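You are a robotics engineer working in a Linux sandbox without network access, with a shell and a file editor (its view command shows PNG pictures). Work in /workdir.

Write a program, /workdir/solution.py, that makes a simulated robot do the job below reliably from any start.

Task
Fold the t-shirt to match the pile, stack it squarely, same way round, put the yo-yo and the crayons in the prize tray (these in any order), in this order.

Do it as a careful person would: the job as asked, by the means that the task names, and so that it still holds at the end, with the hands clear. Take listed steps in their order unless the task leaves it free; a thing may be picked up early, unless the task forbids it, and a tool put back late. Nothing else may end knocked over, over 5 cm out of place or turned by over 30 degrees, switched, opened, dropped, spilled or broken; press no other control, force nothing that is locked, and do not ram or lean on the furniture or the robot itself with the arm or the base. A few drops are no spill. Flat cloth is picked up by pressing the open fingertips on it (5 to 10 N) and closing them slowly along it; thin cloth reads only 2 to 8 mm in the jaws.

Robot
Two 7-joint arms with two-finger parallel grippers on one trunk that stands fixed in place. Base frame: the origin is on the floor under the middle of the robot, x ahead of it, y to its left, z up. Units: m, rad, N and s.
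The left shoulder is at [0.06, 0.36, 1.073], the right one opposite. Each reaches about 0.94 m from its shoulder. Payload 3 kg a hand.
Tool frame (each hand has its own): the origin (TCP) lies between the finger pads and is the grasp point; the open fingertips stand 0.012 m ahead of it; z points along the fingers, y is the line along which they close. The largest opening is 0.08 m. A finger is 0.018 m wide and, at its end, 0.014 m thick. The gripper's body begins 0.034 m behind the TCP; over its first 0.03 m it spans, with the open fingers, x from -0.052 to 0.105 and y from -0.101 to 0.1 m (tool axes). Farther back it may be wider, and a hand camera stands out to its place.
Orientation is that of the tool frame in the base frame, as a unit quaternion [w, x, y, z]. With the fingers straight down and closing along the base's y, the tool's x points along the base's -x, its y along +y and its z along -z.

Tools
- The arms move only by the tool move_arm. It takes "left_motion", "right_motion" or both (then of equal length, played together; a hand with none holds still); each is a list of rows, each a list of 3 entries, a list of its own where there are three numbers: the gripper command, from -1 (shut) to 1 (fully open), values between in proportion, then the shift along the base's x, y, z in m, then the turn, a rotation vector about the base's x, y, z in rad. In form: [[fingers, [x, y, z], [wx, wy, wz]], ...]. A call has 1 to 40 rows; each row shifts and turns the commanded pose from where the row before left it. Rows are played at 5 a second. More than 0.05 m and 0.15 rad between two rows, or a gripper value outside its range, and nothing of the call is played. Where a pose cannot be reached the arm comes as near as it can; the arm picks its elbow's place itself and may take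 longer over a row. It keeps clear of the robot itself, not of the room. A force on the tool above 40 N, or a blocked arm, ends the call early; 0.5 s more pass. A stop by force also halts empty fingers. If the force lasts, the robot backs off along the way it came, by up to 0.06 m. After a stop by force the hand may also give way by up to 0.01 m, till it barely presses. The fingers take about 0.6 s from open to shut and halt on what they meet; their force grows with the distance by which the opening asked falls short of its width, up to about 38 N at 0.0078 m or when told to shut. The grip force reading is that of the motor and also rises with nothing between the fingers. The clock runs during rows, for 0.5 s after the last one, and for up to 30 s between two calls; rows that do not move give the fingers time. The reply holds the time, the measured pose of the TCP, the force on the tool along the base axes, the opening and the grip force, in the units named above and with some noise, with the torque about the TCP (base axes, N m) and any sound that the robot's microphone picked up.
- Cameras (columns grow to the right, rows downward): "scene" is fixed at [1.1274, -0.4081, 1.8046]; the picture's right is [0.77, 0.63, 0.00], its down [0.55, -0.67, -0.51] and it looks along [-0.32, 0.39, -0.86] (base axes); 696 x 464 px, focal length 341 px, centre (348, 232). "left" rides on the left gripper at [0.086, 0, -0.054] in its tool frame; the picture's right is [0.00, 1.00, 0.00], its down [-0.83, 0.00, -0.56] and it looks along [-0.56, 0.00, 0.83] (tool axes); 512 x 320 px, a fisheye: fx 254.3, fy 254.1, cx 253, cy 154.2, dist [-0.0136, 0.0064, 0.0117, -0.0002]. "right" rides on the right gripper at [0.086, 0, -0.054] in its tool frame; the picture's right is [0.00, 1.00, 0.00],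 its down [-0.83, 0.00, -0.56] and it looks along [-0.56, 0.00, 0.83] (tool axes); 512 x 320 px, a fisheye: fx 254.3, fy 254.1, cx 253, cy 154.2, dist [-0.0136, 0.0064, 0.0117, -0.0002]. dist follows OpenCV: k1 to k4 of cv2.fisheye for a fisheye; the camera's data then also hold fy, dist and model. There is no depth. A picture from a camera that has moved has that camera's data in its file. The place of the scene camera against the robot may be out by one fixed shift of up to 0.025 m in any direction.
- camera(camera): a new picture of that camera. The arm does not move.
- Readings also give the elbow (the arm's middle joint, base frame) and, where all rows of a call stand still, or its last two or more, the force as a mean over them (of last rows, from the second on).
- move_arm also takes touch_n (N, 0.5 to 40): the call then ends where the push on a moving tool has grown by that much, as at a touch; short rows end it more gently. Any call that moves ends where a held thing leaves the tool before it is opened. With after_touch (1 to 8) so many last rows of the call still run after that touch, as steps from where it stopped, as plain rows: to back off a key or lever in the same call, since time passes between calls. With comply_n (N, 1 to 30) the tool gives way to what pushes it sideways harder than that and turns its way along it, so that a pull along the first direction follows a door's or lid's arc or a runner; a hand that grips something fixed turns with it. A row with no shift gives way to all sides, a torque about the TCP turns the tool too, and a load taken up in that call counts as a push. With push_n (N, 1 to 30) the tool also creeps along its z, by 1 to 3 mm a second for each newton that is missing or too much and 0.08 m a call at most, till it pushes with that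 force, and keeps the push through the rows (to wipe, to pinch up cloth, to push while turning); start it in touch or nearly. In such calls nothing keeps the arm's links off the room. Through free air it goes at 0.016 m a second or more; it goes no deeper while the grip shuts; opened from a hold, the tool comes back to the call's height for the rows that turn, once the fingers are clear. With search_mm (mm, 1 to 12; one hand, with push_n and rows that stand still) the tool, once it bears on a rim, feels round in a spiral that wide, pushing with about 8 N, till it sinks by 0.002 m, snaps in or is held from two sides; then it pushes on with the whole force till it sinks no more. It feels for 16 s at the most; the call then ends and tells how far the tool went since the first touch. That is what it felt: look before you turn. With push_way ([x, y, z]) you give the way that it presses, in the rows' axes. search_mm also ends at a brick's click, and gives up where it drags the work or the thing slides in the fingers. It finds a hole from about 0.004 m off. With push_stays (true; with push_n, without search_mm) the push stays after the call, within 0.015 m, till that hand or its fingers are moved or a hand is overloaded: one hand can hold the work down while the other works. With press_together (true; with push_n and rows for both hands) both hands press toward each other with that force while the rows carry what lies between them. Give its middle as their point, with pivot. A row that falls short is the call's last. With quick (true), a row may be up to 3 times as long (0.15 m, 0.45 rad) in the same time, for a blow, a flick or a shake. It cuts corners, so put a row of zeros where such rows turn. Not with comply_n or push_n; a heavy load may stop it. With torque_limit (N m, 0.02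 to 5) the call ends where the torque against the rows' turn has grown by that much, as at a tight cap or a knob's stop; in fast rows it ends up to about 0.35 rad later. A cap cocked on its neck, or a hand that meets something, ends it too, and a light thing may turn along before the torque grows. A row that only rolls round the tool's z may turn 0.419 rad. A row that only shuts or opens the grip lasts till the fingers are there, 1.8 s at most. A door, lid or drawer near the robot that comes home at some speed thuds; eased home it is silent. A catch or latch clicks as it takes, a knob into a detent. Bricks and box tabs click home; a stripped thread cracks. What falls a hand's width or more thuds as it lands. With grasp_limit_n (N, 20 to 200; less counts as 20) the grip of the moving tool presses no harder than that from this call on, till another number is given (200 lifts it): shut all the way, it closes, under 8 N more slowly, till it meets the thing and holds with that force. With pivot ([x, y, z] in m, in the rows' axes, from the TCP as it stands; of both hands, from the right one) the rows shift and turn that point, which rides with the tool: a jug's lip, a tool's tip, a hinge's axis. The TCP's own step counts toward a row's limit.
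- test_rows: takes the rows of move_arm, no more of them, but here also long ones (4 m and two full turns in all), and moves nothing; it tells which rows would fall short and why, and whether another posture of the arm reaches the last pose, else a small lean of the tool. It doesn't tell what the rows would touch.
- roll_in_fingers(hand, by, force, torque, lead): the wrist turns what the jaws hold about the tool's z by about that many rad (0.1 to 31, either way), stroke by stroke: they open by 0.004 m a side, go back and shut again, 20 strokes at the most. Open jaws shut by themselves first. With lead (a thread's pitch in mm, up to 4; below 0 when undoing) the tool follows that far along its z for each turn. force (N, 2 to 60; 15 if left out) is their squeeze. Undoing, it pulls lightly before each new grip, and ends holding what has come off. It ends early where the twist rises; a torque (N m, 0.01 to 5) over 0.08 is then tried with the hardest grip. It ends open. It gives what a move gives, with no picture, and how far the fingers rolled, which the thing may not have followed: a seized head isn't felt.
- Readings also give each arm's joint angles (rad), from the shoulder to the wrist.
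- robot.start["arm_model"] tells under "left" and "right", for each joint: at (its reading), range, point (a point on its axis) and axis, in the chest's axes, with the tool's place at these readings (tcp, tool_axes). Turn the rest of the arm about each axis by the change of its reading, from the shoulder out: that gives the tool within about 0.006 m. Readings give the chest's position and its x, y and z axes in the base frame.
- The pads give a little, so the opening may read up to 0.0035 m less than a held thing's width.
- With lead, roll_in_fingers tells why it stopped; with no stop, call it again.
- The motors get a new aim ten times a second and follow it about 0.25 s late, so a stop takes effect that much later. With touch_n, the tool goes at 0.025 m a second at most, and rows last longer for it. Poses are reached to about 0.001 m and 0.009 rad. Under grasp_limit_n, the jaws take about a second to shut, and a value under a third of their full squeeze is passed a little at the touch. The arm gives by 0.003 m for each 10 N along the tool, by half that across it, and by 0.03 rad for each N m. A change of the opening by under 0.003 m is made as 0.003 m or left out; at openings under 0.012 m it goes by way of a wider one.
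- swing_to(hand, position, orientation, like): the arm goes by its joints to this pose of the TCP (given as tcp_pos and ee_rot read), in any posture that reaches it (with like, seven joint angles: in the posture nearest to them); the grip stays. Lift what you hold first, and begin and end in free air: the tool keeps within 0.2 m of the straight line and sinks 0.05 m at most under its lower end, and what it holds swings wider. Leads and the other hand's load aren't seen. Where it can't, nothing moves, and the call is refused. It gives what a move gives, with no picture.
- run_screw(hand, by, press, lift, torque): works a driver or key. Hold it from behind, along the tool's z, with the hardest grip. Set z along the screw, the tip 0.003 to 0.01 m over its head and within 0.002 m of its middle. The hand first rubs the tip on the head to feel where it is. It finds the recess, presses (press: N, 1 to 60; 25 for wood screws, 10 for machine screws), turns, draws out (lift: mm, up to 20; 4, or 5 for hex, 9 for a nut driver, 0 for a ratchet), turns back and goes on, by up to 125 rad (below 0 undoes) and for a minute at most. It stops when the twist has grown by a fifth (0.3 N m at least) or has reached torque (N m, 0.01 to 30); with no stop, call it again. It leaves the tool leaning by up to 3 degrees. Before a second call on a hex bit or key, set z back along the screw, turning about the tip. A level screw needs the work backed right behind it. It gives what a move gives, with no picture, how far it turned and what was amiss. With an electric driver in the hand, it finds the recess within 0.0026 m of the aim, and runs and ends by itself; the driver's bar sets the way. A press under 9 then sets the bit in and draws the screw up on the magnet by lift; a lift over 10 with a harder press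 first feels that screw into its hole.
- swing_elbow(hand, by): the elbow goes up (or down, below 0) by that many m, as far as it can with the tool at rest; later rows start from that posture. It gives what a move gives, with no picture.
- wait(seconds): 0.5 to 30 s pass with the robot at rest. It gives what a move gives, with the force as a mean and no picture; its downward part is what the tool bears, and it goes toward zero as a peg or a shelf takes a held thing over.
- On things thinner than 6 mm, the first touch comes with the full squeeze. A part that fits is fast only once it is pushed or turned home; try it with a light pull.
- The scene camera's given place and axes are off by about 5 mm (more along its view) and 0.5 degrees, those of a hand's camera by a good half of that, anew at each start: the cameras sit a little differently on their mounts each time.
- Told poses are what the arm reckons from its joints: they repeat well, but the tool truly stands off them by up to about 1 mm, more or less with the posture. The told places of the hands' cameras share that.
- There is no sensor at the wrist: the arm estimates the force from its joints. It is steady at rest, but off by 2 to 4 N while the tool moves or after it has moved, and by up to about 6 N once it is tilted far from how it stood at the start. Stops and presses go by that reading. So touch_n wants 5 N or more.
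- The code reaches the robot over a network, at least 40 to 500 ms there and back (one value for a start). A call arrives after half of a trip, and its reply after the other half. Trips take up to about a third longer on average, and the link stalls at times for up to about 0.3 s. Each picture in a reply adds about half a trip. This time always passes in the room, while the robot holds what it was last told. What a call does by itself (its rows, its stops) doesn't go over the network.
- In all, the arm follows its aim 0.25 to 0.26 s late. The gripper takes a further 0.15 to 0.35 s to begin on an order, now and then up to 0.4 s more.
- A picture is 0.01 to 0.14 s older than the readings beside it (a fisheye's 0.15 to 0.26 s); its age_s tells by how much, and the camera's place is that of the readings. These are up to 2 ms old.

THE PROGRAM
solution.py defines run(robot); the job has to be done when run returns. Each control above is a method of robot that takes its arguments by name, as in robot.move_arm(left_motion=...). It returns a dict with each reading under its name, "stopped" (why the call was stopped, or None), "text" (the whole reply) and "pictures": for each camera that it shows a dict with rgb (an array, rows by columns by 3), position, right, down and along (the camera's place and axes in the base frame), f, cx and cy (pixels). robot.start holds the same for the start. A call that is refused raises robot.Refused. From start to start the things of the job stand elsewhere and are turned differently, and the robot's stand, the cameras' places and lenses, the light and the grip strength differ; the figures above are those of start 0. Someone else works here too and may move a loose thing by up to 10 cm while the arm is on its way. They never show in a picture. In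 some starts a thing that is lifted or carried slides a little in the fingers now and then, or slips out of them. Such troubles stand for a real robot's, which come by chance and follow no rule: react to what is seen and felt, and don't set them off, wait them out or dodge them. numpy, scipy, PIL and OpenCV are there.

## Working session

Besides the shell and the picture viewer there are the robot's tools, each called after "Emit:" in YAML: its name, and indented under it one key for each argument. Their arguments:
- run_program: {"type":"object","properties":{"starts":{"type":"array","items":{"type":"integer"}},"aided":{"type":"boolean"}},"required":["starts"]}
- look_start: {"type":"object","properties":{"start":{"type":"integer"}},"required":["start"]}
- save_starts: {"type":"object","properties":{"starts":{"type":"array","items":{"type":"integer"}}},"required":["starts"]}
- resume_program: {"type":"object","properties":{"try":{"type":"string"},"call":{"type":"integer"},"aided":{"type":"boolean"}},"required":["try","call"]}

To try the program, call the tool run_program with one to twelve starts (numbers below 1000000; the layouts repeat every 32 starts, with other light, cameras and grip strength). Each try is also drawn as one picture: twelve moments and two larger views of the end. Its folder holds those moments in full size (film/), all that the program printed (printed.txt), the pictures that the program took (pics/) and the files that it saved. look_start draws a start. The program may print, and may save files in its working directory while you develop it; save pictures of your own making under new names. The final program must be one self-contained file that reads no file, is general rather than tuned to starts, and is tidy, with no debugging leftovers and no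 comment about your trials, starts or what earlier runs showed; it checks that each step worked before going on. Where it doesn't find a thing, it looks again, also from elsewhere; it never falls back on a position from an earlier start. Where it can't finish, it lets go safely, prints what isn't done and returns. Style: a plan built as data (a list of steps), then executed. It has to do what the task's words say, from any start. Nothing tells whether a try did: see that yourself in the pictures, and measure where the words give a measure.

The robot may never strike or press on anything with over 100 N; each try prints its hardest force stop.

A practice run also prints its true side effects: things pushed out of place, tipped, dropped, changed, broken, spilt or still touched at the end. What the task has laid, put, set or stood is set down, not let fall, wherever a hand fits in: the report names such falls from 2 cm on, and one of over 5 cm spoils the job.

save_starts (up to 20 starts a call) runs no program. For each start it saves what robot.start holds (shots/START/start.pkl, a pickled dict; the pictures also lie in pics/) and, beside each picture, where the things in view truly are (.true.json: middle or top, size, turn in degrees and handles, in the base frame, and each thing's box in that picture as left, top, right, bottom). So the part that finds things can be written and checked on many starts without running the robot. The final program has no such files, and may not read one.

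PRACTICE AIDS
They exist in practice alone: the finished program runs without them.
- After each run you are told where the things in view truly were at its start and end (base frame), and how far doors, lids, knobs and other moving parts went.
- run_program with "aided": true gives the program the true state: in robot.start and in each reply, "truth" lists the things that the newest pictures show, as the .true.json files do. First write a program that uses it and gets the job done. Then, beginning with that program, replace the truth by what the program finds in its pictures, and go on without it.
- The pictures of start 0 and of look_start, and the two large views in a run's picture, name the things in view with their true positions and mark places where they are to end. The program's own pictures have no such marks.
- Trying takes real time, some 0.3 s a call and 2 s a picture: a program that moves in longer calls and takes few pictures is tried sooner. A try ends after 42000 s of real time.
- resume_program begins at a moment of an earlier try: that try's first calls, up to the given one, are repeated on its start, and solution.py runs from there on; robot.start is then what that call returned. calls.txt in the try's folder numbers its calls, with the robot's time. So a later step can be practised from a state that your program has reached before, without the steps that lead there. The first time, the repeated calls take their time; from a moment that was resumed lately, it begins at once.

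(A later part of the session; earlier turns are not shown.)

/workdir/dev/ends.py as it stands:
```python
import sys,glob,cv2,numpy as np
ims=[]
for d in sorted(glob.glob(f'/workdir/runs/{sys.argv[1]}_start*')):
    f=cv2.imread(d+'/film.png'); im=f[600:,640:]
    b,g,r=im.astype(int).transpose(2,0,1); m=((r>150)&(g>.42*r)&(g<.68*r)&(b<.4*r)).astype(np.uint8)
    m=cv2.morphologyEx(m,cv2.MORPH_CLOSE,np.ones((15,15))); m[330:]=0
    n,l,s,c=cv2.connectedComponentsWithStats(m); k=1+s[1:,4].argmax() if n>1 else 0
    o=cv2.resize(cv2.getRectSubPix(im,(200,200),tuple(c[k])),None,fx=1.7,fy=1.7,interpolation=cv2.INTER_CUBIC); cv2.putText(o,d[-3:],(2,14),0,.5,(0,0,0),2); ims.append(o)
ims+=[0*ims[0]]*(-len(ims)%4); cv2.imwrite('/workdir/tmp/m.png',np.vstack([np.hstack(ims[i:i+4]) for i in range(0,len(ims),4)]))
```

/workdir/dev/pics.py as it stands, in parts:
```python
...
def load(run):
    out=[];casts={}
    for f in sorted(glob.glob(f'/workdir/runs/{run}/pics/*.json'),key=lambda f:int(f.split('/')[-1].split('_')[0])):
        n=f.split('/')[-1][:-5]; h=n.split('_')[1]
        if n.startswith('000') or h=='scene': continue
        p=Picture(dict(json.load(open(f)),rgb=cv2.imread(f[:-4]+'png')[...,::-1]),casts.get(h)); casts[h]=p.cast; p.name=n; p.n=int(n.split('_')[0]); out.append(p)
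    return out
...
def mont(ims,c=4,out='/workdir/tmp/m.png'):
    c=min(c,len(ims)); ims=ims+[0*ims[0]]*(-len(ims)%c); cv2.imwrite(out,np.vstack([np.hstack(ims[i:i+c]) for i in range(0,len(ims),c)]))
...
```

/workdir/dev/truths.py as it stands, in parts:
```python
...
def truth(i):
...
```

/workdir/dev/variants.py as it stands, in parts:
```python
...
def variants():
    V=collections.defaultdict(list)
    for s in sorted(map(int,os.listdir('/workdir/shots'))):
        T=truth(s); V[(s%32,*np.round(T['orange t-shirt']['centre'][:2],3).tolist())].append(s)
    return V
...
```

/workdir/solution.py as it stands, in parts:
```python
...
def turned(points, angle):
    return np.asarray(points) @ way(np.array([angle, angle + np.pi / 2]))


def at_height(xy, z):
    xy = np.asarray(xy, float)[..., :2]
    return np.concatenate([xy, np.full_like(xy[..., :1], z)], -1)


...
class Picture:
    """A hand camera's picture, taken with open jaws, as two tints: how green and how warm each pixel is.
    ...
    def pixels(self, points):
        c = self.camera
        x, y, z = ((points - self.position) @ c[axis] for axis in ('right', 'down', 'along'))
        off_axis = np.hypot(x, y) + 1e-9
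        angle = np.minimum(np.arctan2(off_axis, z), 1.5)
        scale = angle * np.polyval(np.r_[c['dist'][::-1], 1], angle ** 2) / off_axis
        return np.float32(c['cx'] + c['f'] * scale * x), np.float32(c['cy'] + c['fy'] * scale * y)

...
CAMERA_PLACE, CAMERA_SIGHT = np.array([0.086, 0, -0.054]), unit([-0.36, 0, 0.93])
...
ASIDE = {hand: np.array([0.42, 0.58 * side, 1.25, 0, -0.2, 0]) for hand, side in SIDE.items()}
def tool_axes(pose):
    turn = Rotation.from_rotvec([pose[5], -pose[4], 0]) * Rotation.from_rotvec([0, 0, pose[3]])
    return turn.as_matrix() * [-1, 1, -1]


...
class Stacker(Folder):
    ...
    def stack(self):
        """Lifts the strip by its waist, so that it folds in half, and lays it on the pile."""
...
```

View /workdir/tmp/m.png

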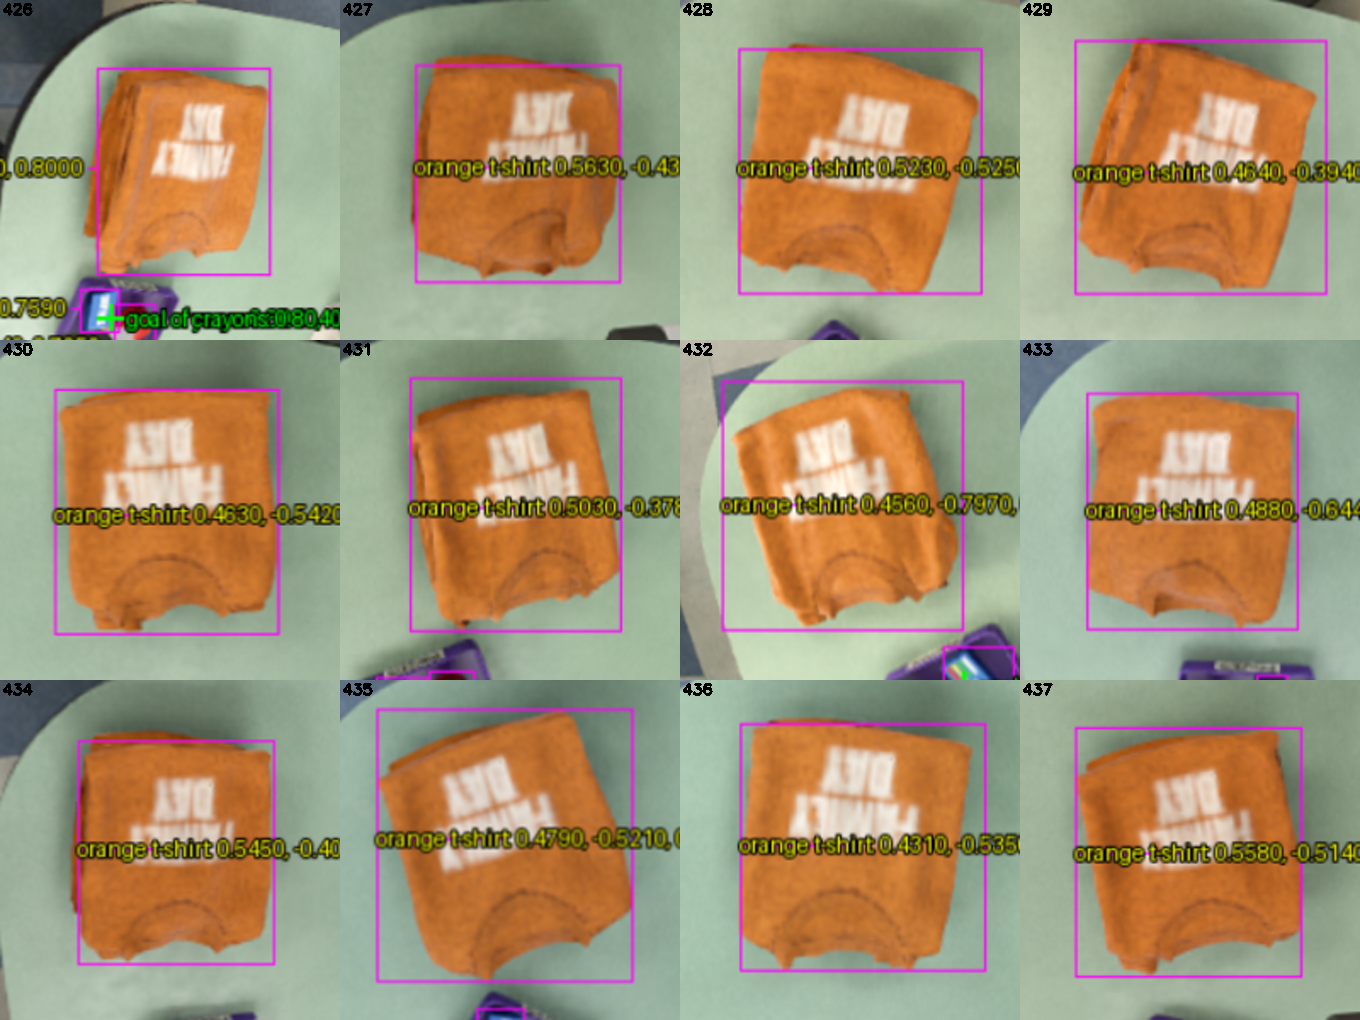

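```bash
cd /workdir; cat dev/truths.py dev/variants.py; cat > tmp/c.py <<'E'
import sys; sys.path.insert(0,'/workdir/dev')
from truths import truth
from variants import variants
V=variants()
for st in (5,69,208,1093,97,225,226,400,416,40,0):
    print(st,[v for v in V.values() if st in v])
    for n,t in truth(st).items(): print('   ',n,{k:v for k,v in t.items() if k in('middle','top','turn','turn_deg','turned')})
print(sum(map(len,V.values())))
E
python3 tmp/c.py
```

```text
import json,pickle,sys,numpy as np
def truth(i):
    T={}
    for c in ('scene','left','right'):
        for t in json.load(open(f'shots/{i}/pics/000_{c}.true.json'))['things']:
            n=t['name']
            if n.startswith('folded'):
                if n in T and T[n]['centre'][2]>t['centre'][2]: continue
            T[n]=t
    return T
if __name__=='__main__':
  for i in map(int,sys.argv[1:]):
    T=truth(i)
    s=T['orange t-shirt']; c=np.array(s['centre']); n=np.array(s['neck'])-c
    def f(k):
        if k not in T: return '-'
        t=T[k]; p=t.get('centre',t.get('top'))
        return '(%.2f %.2f %d)'%(p[0],p[1],t['yaw'])
    oc=np.array(s['own_corners'])-c
    print(i,i%32,'shirt',c,int(np.degrees(np.arctan2(n[1],n[0]))),np.round(np.linalg.norm(oc,axis=1),2),'yo',f('yo-yo'),'cr',f('crayons'),'tray',f('tray'),'pile',f('folded orange t-shirt'),json.load(open(f'shots/{i}/pics/000_scene.json'))['position'])
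import os,sys,collections,numpy as np
sys.path.insert(0,'/workdir/dev')
from truths import truth
def variants():
    V=collections.defaultdict(list)
    for s in sorted(map(int,os.listdir('/workdir/shots'))):
        T=truth(s); V[(s%32,*np.round(T['orange t-shirt']['centre'][:2],3).tolist())].append(s)
    return V
if __name__=='__main__':
    V=variants(); n=collections.Counter(map(len,V.values())); print(len(V),sorted(n.items()))
    if len(sys.argv)>1:
        for l in range(32): print(l,*['%s%s'%(k[1:],v[:1]+[len(v)]) for k,v in V.items() if k[0]==l])
5 [[5, 101, 165, 1125]]
    orange t-shirt {}
    yo-yo {}
    tray {'top': [0.923, 0.593, 0.736]}
    crayons {}
    pizza box leaflet {}
69 [[69, 325, 357]]
    orange t-shirt {}
    yo-yo {}
    tray {'top': [0.277, 1.128, 0.752]}
    crayons {}
    pizza box leaflet {}
208 [[208, 1136]]
    orange t-shirt {}
    yo-yo {}
    tray {'top': [0.416, 1.115, 0.738]}
    crayons {}
    pizza box leaflet {}
1093 [[1093]]
    orange t-shirt {}
    yo-yo {}
    tray {'top': [0.421, 1.194, 0.747]}
    crayons {}
    pizza box leaflet {}
97 [[97, 321, 353, 1025, 1153]]
    orange t-shirt {}
    yo-yo {}
    tray {'top': [0.866, 0.452, 0.741]}
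    crayons {}
    folded orange t-shirt {}
225 [[225, 1089]]
    orange t-shirt {}
    yo-yo {}
    tray {'top': [0.866, 0.453, 0.744]}
    crayons {}
    folded orange t-shirt {}
226 [[226, 1026]]
    orange t-shirt {}
    yo-yo {}
    tray {'top': [0.696, -0.905, 0.743]}
    crayons {}
400 [[400, 1008, 1040, 1104]]
    orange t-shirt {}
    yo-yo {}
    tray {'top': [0.72, -0.882, 0.743]}
    crayons {}
    pizza box leaflet {}
416 [[416]]
    orange t-shirt {}
    yo-yo {}
    tray {'top': [0.671, -0.827, 0.739]}
    crayons {}
    pizza box leaflet {}
40 [[40]]
    orange t-shirt {}
    yo-yo {}
    tray {'top': [0.804, -0.734, 0.742]}
    crayons {}
0 [[0, 96]]
    orange t-shirt {}
    yo-yo {}
    tray {'top': [0.964, -0.324, 0.744]}
    crayons {}
356
```

```bash
cd /workdir && ls shots/5/pics shots/97/pics; python3 - <<'E'
import cv2,numpy as np
ims=[cv2.resize(cv2.imread(f'shots/{s}/pics/000_scene.png'),(520,347)) for s in (5,69,208,1093,97,225)]
cv2.imwrite('tmp/m.png',np.vstack([np.hstack(ims[:3]),np.hstack(ims[3:])]))
E
```

```text
shots/5/pics:
000_left.json
000_left.png
000_left.true.json
000_right.json
000_right.png
000_right.true.json
000_scene.json
000_scene.png
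000_scene.true.json

shots/97/pics:
000_left.json
000_left.png
000_left.true.json
000_right.json
000_right.png
000_right.true.json
000_scene.json
000_scene.png
000_scene.true.json
```

View /workdir/tmp/m.png

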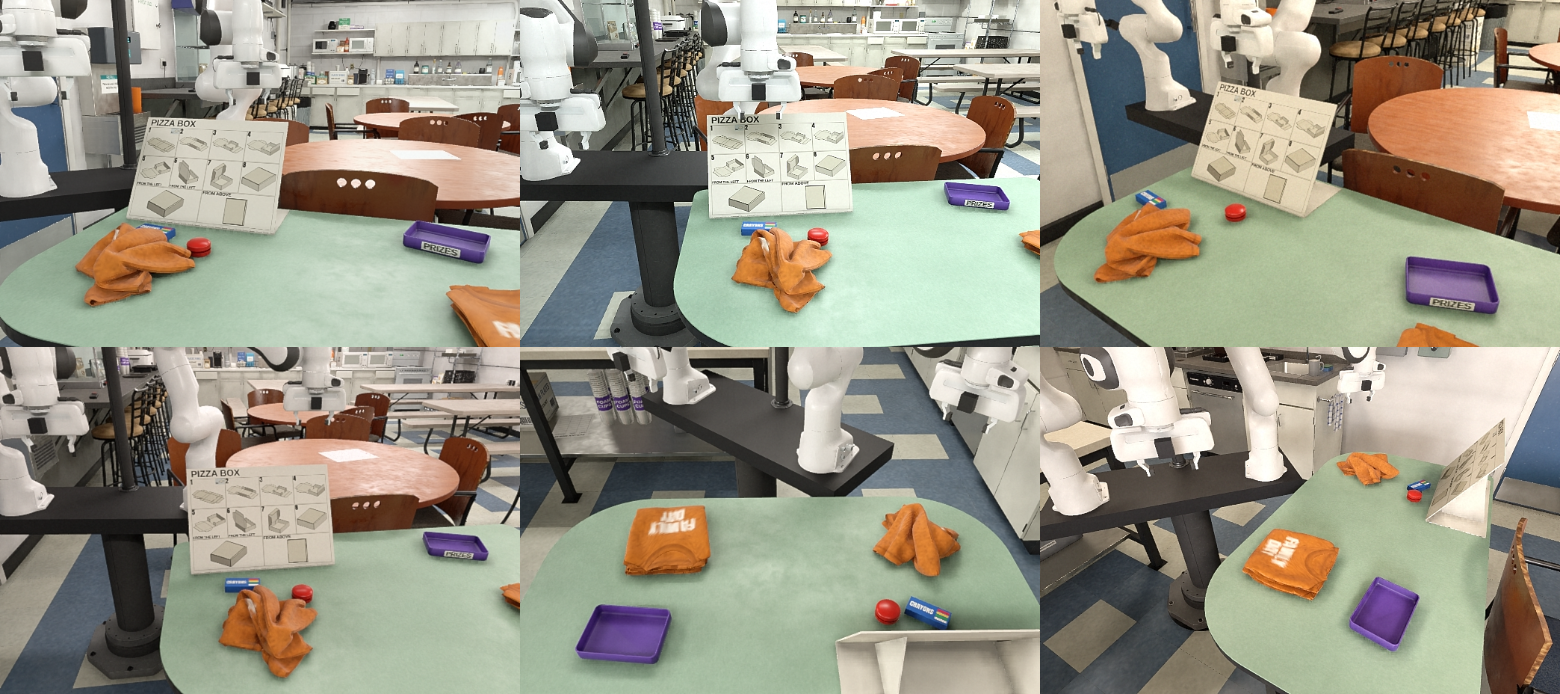

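Emit:
save_starts:
  starts: [426,427,428,429,430,431,432,433,434,435,436,437]

```text
shots/426: start.pkl, pics/000_scene.true.json, pics/000_right.true.json, pics/000_left.true.json
shots/427: start.pkl, pics/000_scene.true.json, pics/000_right.true.json, pics/000_left.true.json
shots/428: start.pkl, pics/000_scene.true.json, pics/000_right.true.json, pics/000_left.true.json
shots/429: start.pkl, pics/000_scene.true.json, pics/000_right.true.json, pics/000_left.true.json
shots/430: start.pkl, pics/000_scene.true.json, pics/000_right.true.json, pics/000_left.true.json
shots/431: start.pkl, pics/000_scene.true.json, pics/000_right.true.json, pics/000_left.true.json
shots/432: start.pkl, pics/000_scene.true.json, pics/000_right.true.json, pics/000_left.true.json
shots/433: start.pkl, pics/000_scene.true.json, pics/000_right.true.json, pics/000_left.true.json
shots/434: start.pkl, pics/000_scene.true.json, pics/000_right.true.json, pics/000_left.true.json
shots/435: start.pkl, pics/000_scene.true.json, pics/000_right.true.json, pics/000_left.true.json
shots/436: start.pkl, pics/000_scene.true.json, pics/000_right.true.json, pics/000_left.true.json
shots/437: start.pkl, pics/000_scene.true.json, pics/000_right.true.json, pics/000_left.true.json
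```

```bash
cd /workdir && sed -n 1,75p src/b_vision.py; tail -5 runs/056_start428/calls.txt; cat shots/416/pics/000_right.json
```

```text
# ---------------------------------------------------------------- maps of the table, seen from above

CELL, GLARE = 0.0025, 247
ORIGIN = np.array([-0.2, -1.2])
GRID = ORIGIN + CELL * np.stack(np.meshgrid(np.arange(600), np.arange(960), indexing='ij'), -1)


def sample(field, points):
    cells = np.clip(np.rint((np.asarray(points)[..., :2] - ORIGIN) / CELL), 0, np.array(field.shape) - 1).astype(int)
    return field[cells[..., 0], cells[..., 1]]


def depth(mask):
    """The distance to the mask's edge: above 0 inside, below 0 outside."""
    inner, outer = (cv2.distanceTransform(np.uint8(m), cv2.DIST_L2, 5) for m in (mask, ~mask))
    return CELL * np.clip(inner - outer, -1000, 1000)


def opened(mask, radius):
    return depth(depth(mask) > radius) >= -radius


def blobs(mask, least_area):
    """The mask's connected parts, largest first."""
    labels, _ = ndimage.label(mask)
    areas = np.bincount(labels.ravel())[1:] * CELL ** 2
    return [labels == i + 1 for i in np.argsort(-areas) if areas[i] >= least_area]


def hull(mask):
    corners = cv2.convexHull(cv2.findNonZero(np.uint8(mask)))
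    return cv2.fillConvexPoly(np.zeros(mask.shape, np.uint8), corners, 1) > 0


def outline_of(mask):
    """Points 5 mm apart round a blob, counter-clockwise."""
    contours, _ = cv2.findContours(np.uint8(mask), cv2.RETR_EXTERNAL, cv2.CHAIN_APPROX_NONE)
    points = ORIGIN + CELL * max(contours, key=len)[:, 0, ::-1]
    points = ndimage.gaussian_filter1d(points, 1.0, axis=0, mode='wrap')
    run = np.r_[0, np.cumsum(length(np.diff(points, axis=0)))]
    return np.stack([np.interp(np.arange(0, run[-1], 0.005), run, column) for column in points.T], -1)


class Picture:
    """A hand camera's picture, taken with open jaws, as two tints: how green and how warm each pixel is.

    The camera's colour cast is read off the white fingers, unless it is known already. Glare washes tints out."""

    def __init__(self, shot, cast=None):
        self.rgb = shot['rgb']  #dbg
        self.camera = {key: np.asarray(value, float) for key, value in shot.items()
                       if key in ('position', 'right', 'down', 'along', 'f', 'fy', 'cx', 'cy', 'dist')}
        self.position = self.camera['position']
        red, green, blue = cv2.split(np.log(cv2.GaussianBlur(np.float32(shot['rgb']), (0, 0), 0.8) + 4))
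        tints = np.dstack([green - (red + blue) / 2, red - blue])
        rows, columns = np.indices(red.shape)
        across, down = np.abs(columns - shot['cx']) / shot['f'], (rows - shot['cy']) / shot['f']
        fingers = (np.abs(across - 0.49) < 0.04) & (np.abs(down - 0.45) < 0.03)
        gripper = (down > 0.48) | ((down > 0.15) & (across > 0.28) & (across < 0.45 + down))
        vignette = np.hypot(across, down) > 1.0
        self.cast = np.median(tints[fingers], 0) if cast is None else cast
        self.tints = np.float32(np.dstack([tints - self.cast, ~gripper & ~vignette, green > np.log(GLARE)]))
        self.tints[red > np.log(GLARE), 1] *= 1.5

    def pixels(self, points):
        c = self.camera
        x, y, z = ((points - self.position) @ c[axis] for axis in ('right', 'down', 'along'))
        off_axis = np.hypot(x, y) + 1e-9
        angle = np.minimum(np.arctan2(off_axis, z), 1.5)
        scale = angle * np.polyval(np.r_[c['dist'][::-1], 1], angle ** 2) / off_axis
        return np.float32(c['cx'] + c['f'] * scale * x), np.float32(c['cy'] + c['fy'] * scale * y)

    def from_above(self, z, grid=GRID):
        """What the picture shows at each place of the grid, taking all of it to lie at height z."""
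        pixels = self.pixels(at_height(grid, z))
319 1000.5 s move_arm
320 1000.9 s camera
321 1003.2 s move_arm
322 1003.8 s camera
323 1008.0 s move_arm
{"position": [0.3471, -0.4676, 1.0739], "right": [0.0013, 1.0, -0.0001], "down": [0.827, -0.001, 0.5623], "along": [0.5623, -0.0007, -0.827], "f": 254.3, "cx": 253.0, "cy": 154.2, "fy": 254.1, "dist": [-0.0136, 0.0064, 0.0117, -0.0002], "model": "fisheye", "age_s": 0.199}
```

```bash
cd /workdir && cat > tmp/d.py <<'E'
import sys,json; sys.path.insert(0,'/workdir/dev')
from pics import *
from truths import truth
END={426:(.558,-.165,.8),427:(.563,-.437,.796),428:(.523,-.525,.795),429:(.464,-.394,.793),430:(.463,-.542,.788),431:(.503,-.378,.796),432:(.456,-.797,.797),433:(.488,-.644,.799),434:(.545,-.405,.792),435:(.479,-.521,.8),436:(.431,-.535,.804),437:(.558,-.514,.802)}
pose=ASIDE['right']; A=tool_axes(pose); ims=[]
for s,e in END.items():
    im=cv2.resize(cv2.imread(f'runs/056_start{s}/film.png')[600:,640:],(512,320),interpolation=cv2.INTER_AREA)
    c=json.load(open(f'shots/{s}/pics/000_right.json')); c.update(position=pose[:3]+A@CAMERA_PLACE,right=A@[0,1,0],down=A@[-.827,0,-.5623],along=A@[-.5623,0,.827],rgb=im[...,::-1])
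    p=Picture(c); T=truth(s).get('folded orange t-shirt'); a=np.radians(T['yaw']+90) if T else 0.
    g=np.linspace(.165,-.165,330); G=np.stack(np.meshgrid(g,g,indexing='ij'),-1)
    for _ in range(3):
        o=cv2.remap(im,*p.pixels(at_height(np.array(e[:2])+turned(G,a),e[2]+.004)),cv2.INTER_CUBIC)
        b,gr,r=o.astype(float).transpose(2,0,1); m=np.uint8((r>1.22*gr)&(b<.9*gr))
        m=cv2.morphologyEx(cv2.morphologyEx(m,cv2.MORPH_OPEN,np.ones((3,3))),cv2.MORPH_CLOSE,np.ones((41,5)))
        k=max(cv2.findContours(m,cv2.RETR_EXTERNAL,cv2.CHAIN_APPROX_NONE)[0],key=len)[:,0]; x,y=G[k[:,1],k[:,0]].T
        a+=np.mean([np.polyfit(x[q],y[q],1)[0] for q in [(np.abs(x)<.08)&(y*d>.06) for d in (1,-1)]])
    out=max(np.max(y*d)-np.median(d*y[(np.abs(x)<.08)&(y*d>.06)]) for d in (1,-1))
    print(s,'whole stack %.3f x %.3f  out %.3f'%(np.ptp(x),np.ptp(y),out),*(['off pile start',np.round(np.array(e[:2])-T['centre'][:2],3),'turn %.0f'%(np.degrees(a)-T['yaw']-90),T.get('size')] if T else []))
    cv2.polylines(o,[k],True,(255,255,255)); cv2.putText(o,str(s),(2,12),0,.45,(0,0,0),2); ims.append(o)
mont(ims)
E
python3 tmp/d.py; cmp solution.py old/solution_final_041.py && cmp solution.py runs/056_start437/solution.py && echo "solution.py is the file that ran"
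```

```text
426 whole stack 0.265 x 0.267  out 0.011 off pile start [-0.009  0.008] turn 7 [0.215, 0.244, 0.021]
427 whole stack 0.258 x 0.232  out 0.007 off pile start [-0.017  0.01 ] turn 4 [0.215, 0.244, 0.021]
428 whole stack 0.253 x 0.221  out 0.002 off pile start [0.002 0.001] turn 3 [0.215, 0.244, 0.021]
429 whole stack 0.250 x 0.236  out 0.004 off pile start [-0.003  0.004] turn 2 [0.215, 0.244, 0.021]
430 whole stack 0.252 x 0.217  out 0.006 off pile start [ 0.004 -0.008] turn -1 [0.215, 0.244, 0.021]
431 whole stack 0.252 x 0.221  out 0.004 off pile start [-0.004 -0.009] turn 4 [0.215, 0.244, 0.021]
432 whole stack 0.235 x 0.227  out 0.007
433 whole stack 0.238 x 0.206  out 0.004
434 whole stack 0.264 x 0.235  out 0.006 off pile start [-0.004 -0.002] turn 5 [0.215, 0.244, 0.021]
435 whole stack 0.256 x 0.227  out 0.008
436 whole stack 0.251 x 0.208  out 0.001
437 whole stack 0.262 x 0.222  out 0.005 off pile start [ 0.011 -0.002] turn -1 [0.215, 0.244, 0.021]
solution.py is the file that ran
```

View /workdir/tmp/m.png

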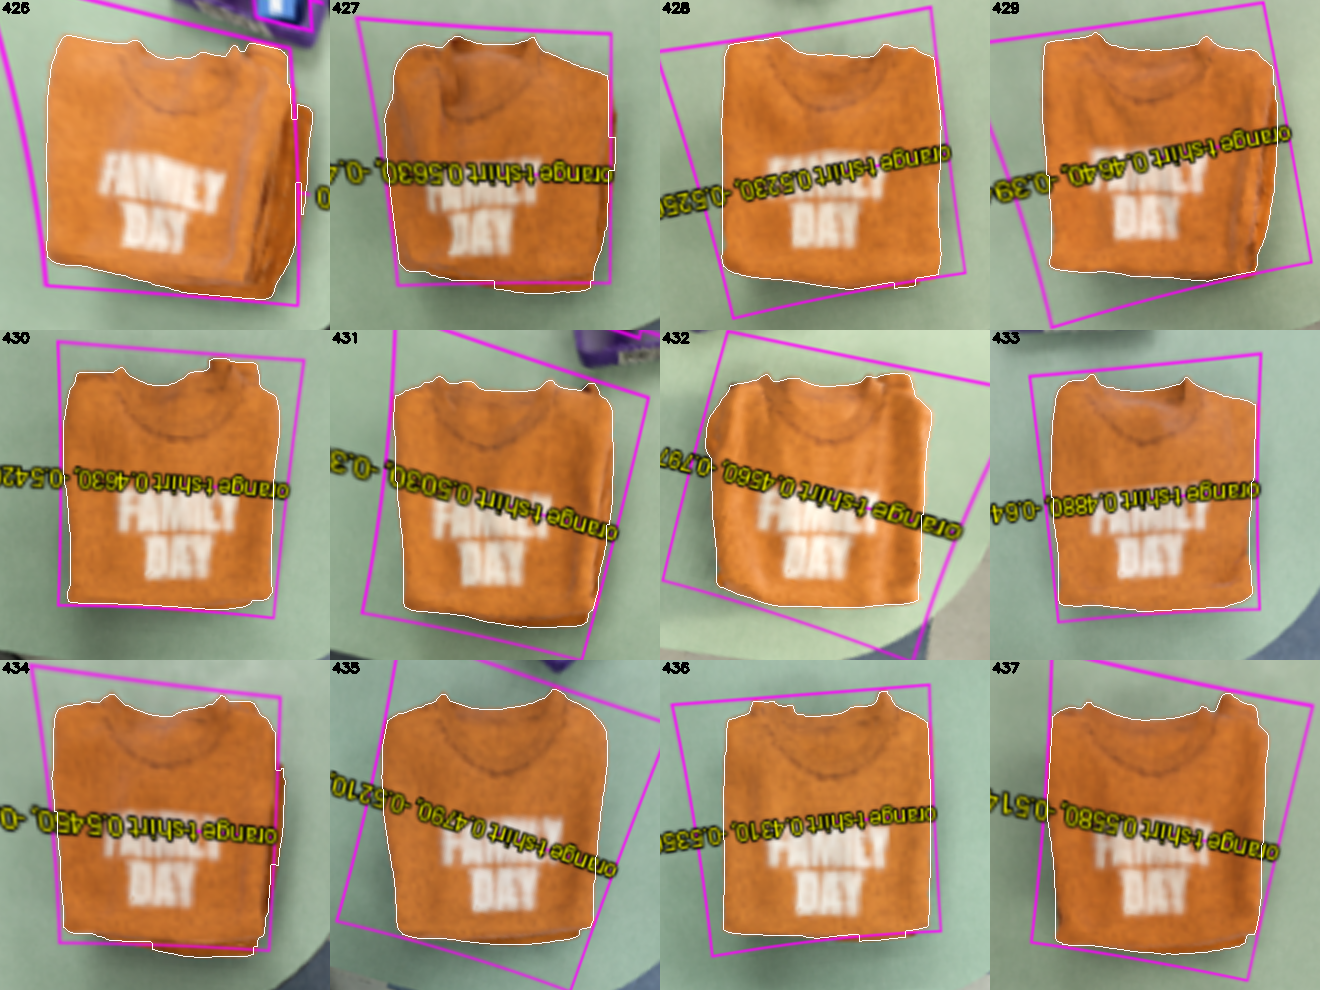

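```bash
cd /workdir && grep -nE "open\(|pickle|imwrite|imread|truth|\blog\(|dbg|DBG|trial|earlier run|start [0-9]|import " solution.py; echo ---; grep -nE "^\s*#" solution.py | cut -c1-150; echo ---; grep -n "print(" solution.py; for d in runs/056_*; do echo -n "${d: -3}: "; grep -c "left the tool\|not in the jaws" $d/printed.txt; done | tr '\n' ' '
```

```text
2:from collections import Counter
3:from contextlib import suppress
4:from dataclasses import dataclass
5:from functools import partial
6:from itertools import islice, product
7:import re
8:from typing import Callable
10:import cv2
11:import numpy as np
12:from scipy import ndimage
13:from scipy.spatial import cKDTree
14:from scipy.spatial.transform import Rotation
159:        red, green, blue = cv2.split(np.log(cv2.GaussianBlur(np.float32(shot['rgb']), (0, 0), 0.8) + 4))
167:        self.tints = np.float32(np.dstack([tints - self.cast, ~gripper & ~vignette, green > np.log(GLARE)]))
168:        self.tints[red > np.log(GLARE), 1] *= 1.5
---
25:# ---------------------------------------------------------------- plane geometry
107:# ---------------------------------------------------------------- maps of the table, seen from above
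206:# ---------------------------------------------------------------- the shirt's pattern
207:# Its axes: x runs from the hem toward the collar, with the neck at 0; y is the distance from the middle line.
333:# ---------------------------------------------------------------- the arms
334:# A pose is [x, y, z, yaw, lean x, lean y]. At yaw 0 the jaws close along y and the camera is on the robot's side;
335:# the lean is how far, and which way, the fingers point away from straight down.
539:# ---------------------------------------------------------------- what is on the table
658:# ---------------------------------------------------------------- looking and handling
663:# A lift, per waypoint: its share of the way across and of the way up.
666:# A lay keeps the hanging cloth slanting, so that its lower edge trails. Per waypoint: the way still to go and the
667:# height, each as a share of the hanging length plus a distance.
714:    # ---- looking
791:    # ---- handling cloth
889:# ---------------------------------------------------------------- spreading and folding the shirt
892:# Folding a side under, per waypoint: how far inward and how high the hands go, and their share of the way to the fold.
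896:# The room that the shirt takes when it is laid out by its diagonal, which runs along y.
1184:# ---------------------------------------------------------------- the pile
1186:# The waist is pinched well inside its edges and through every layer, or the hanging flaps would swing open.
1190:# While the halves hang, the fingers point toward each other (a share per waypoint), so that the sides do not flare.
1194:# The pile looks so much smaller than it is, since its edges are rounded, and its sides run together at this angle.
1456:# ---------------------------------------------------------------- the toys
1459:# A toy is set down on the tray's floor, or let go just over it where the rim is in the way of a far-leaning hand.
1461:# A toy in a corner of the tray has its middle this far from the edges.
1777:# ---------------------------------------------------------------- the plan
---
1821:        print('Trouble:', trouble)
1842:    print('Not done: ' + '; '.join(undone) if undone else 'All done.')
426: 4 427: 0 428: 1 429: 0 430: 1 431: 6 432: 0 433: 0 434: 0 435: 0 436: 0 437: 2 
```

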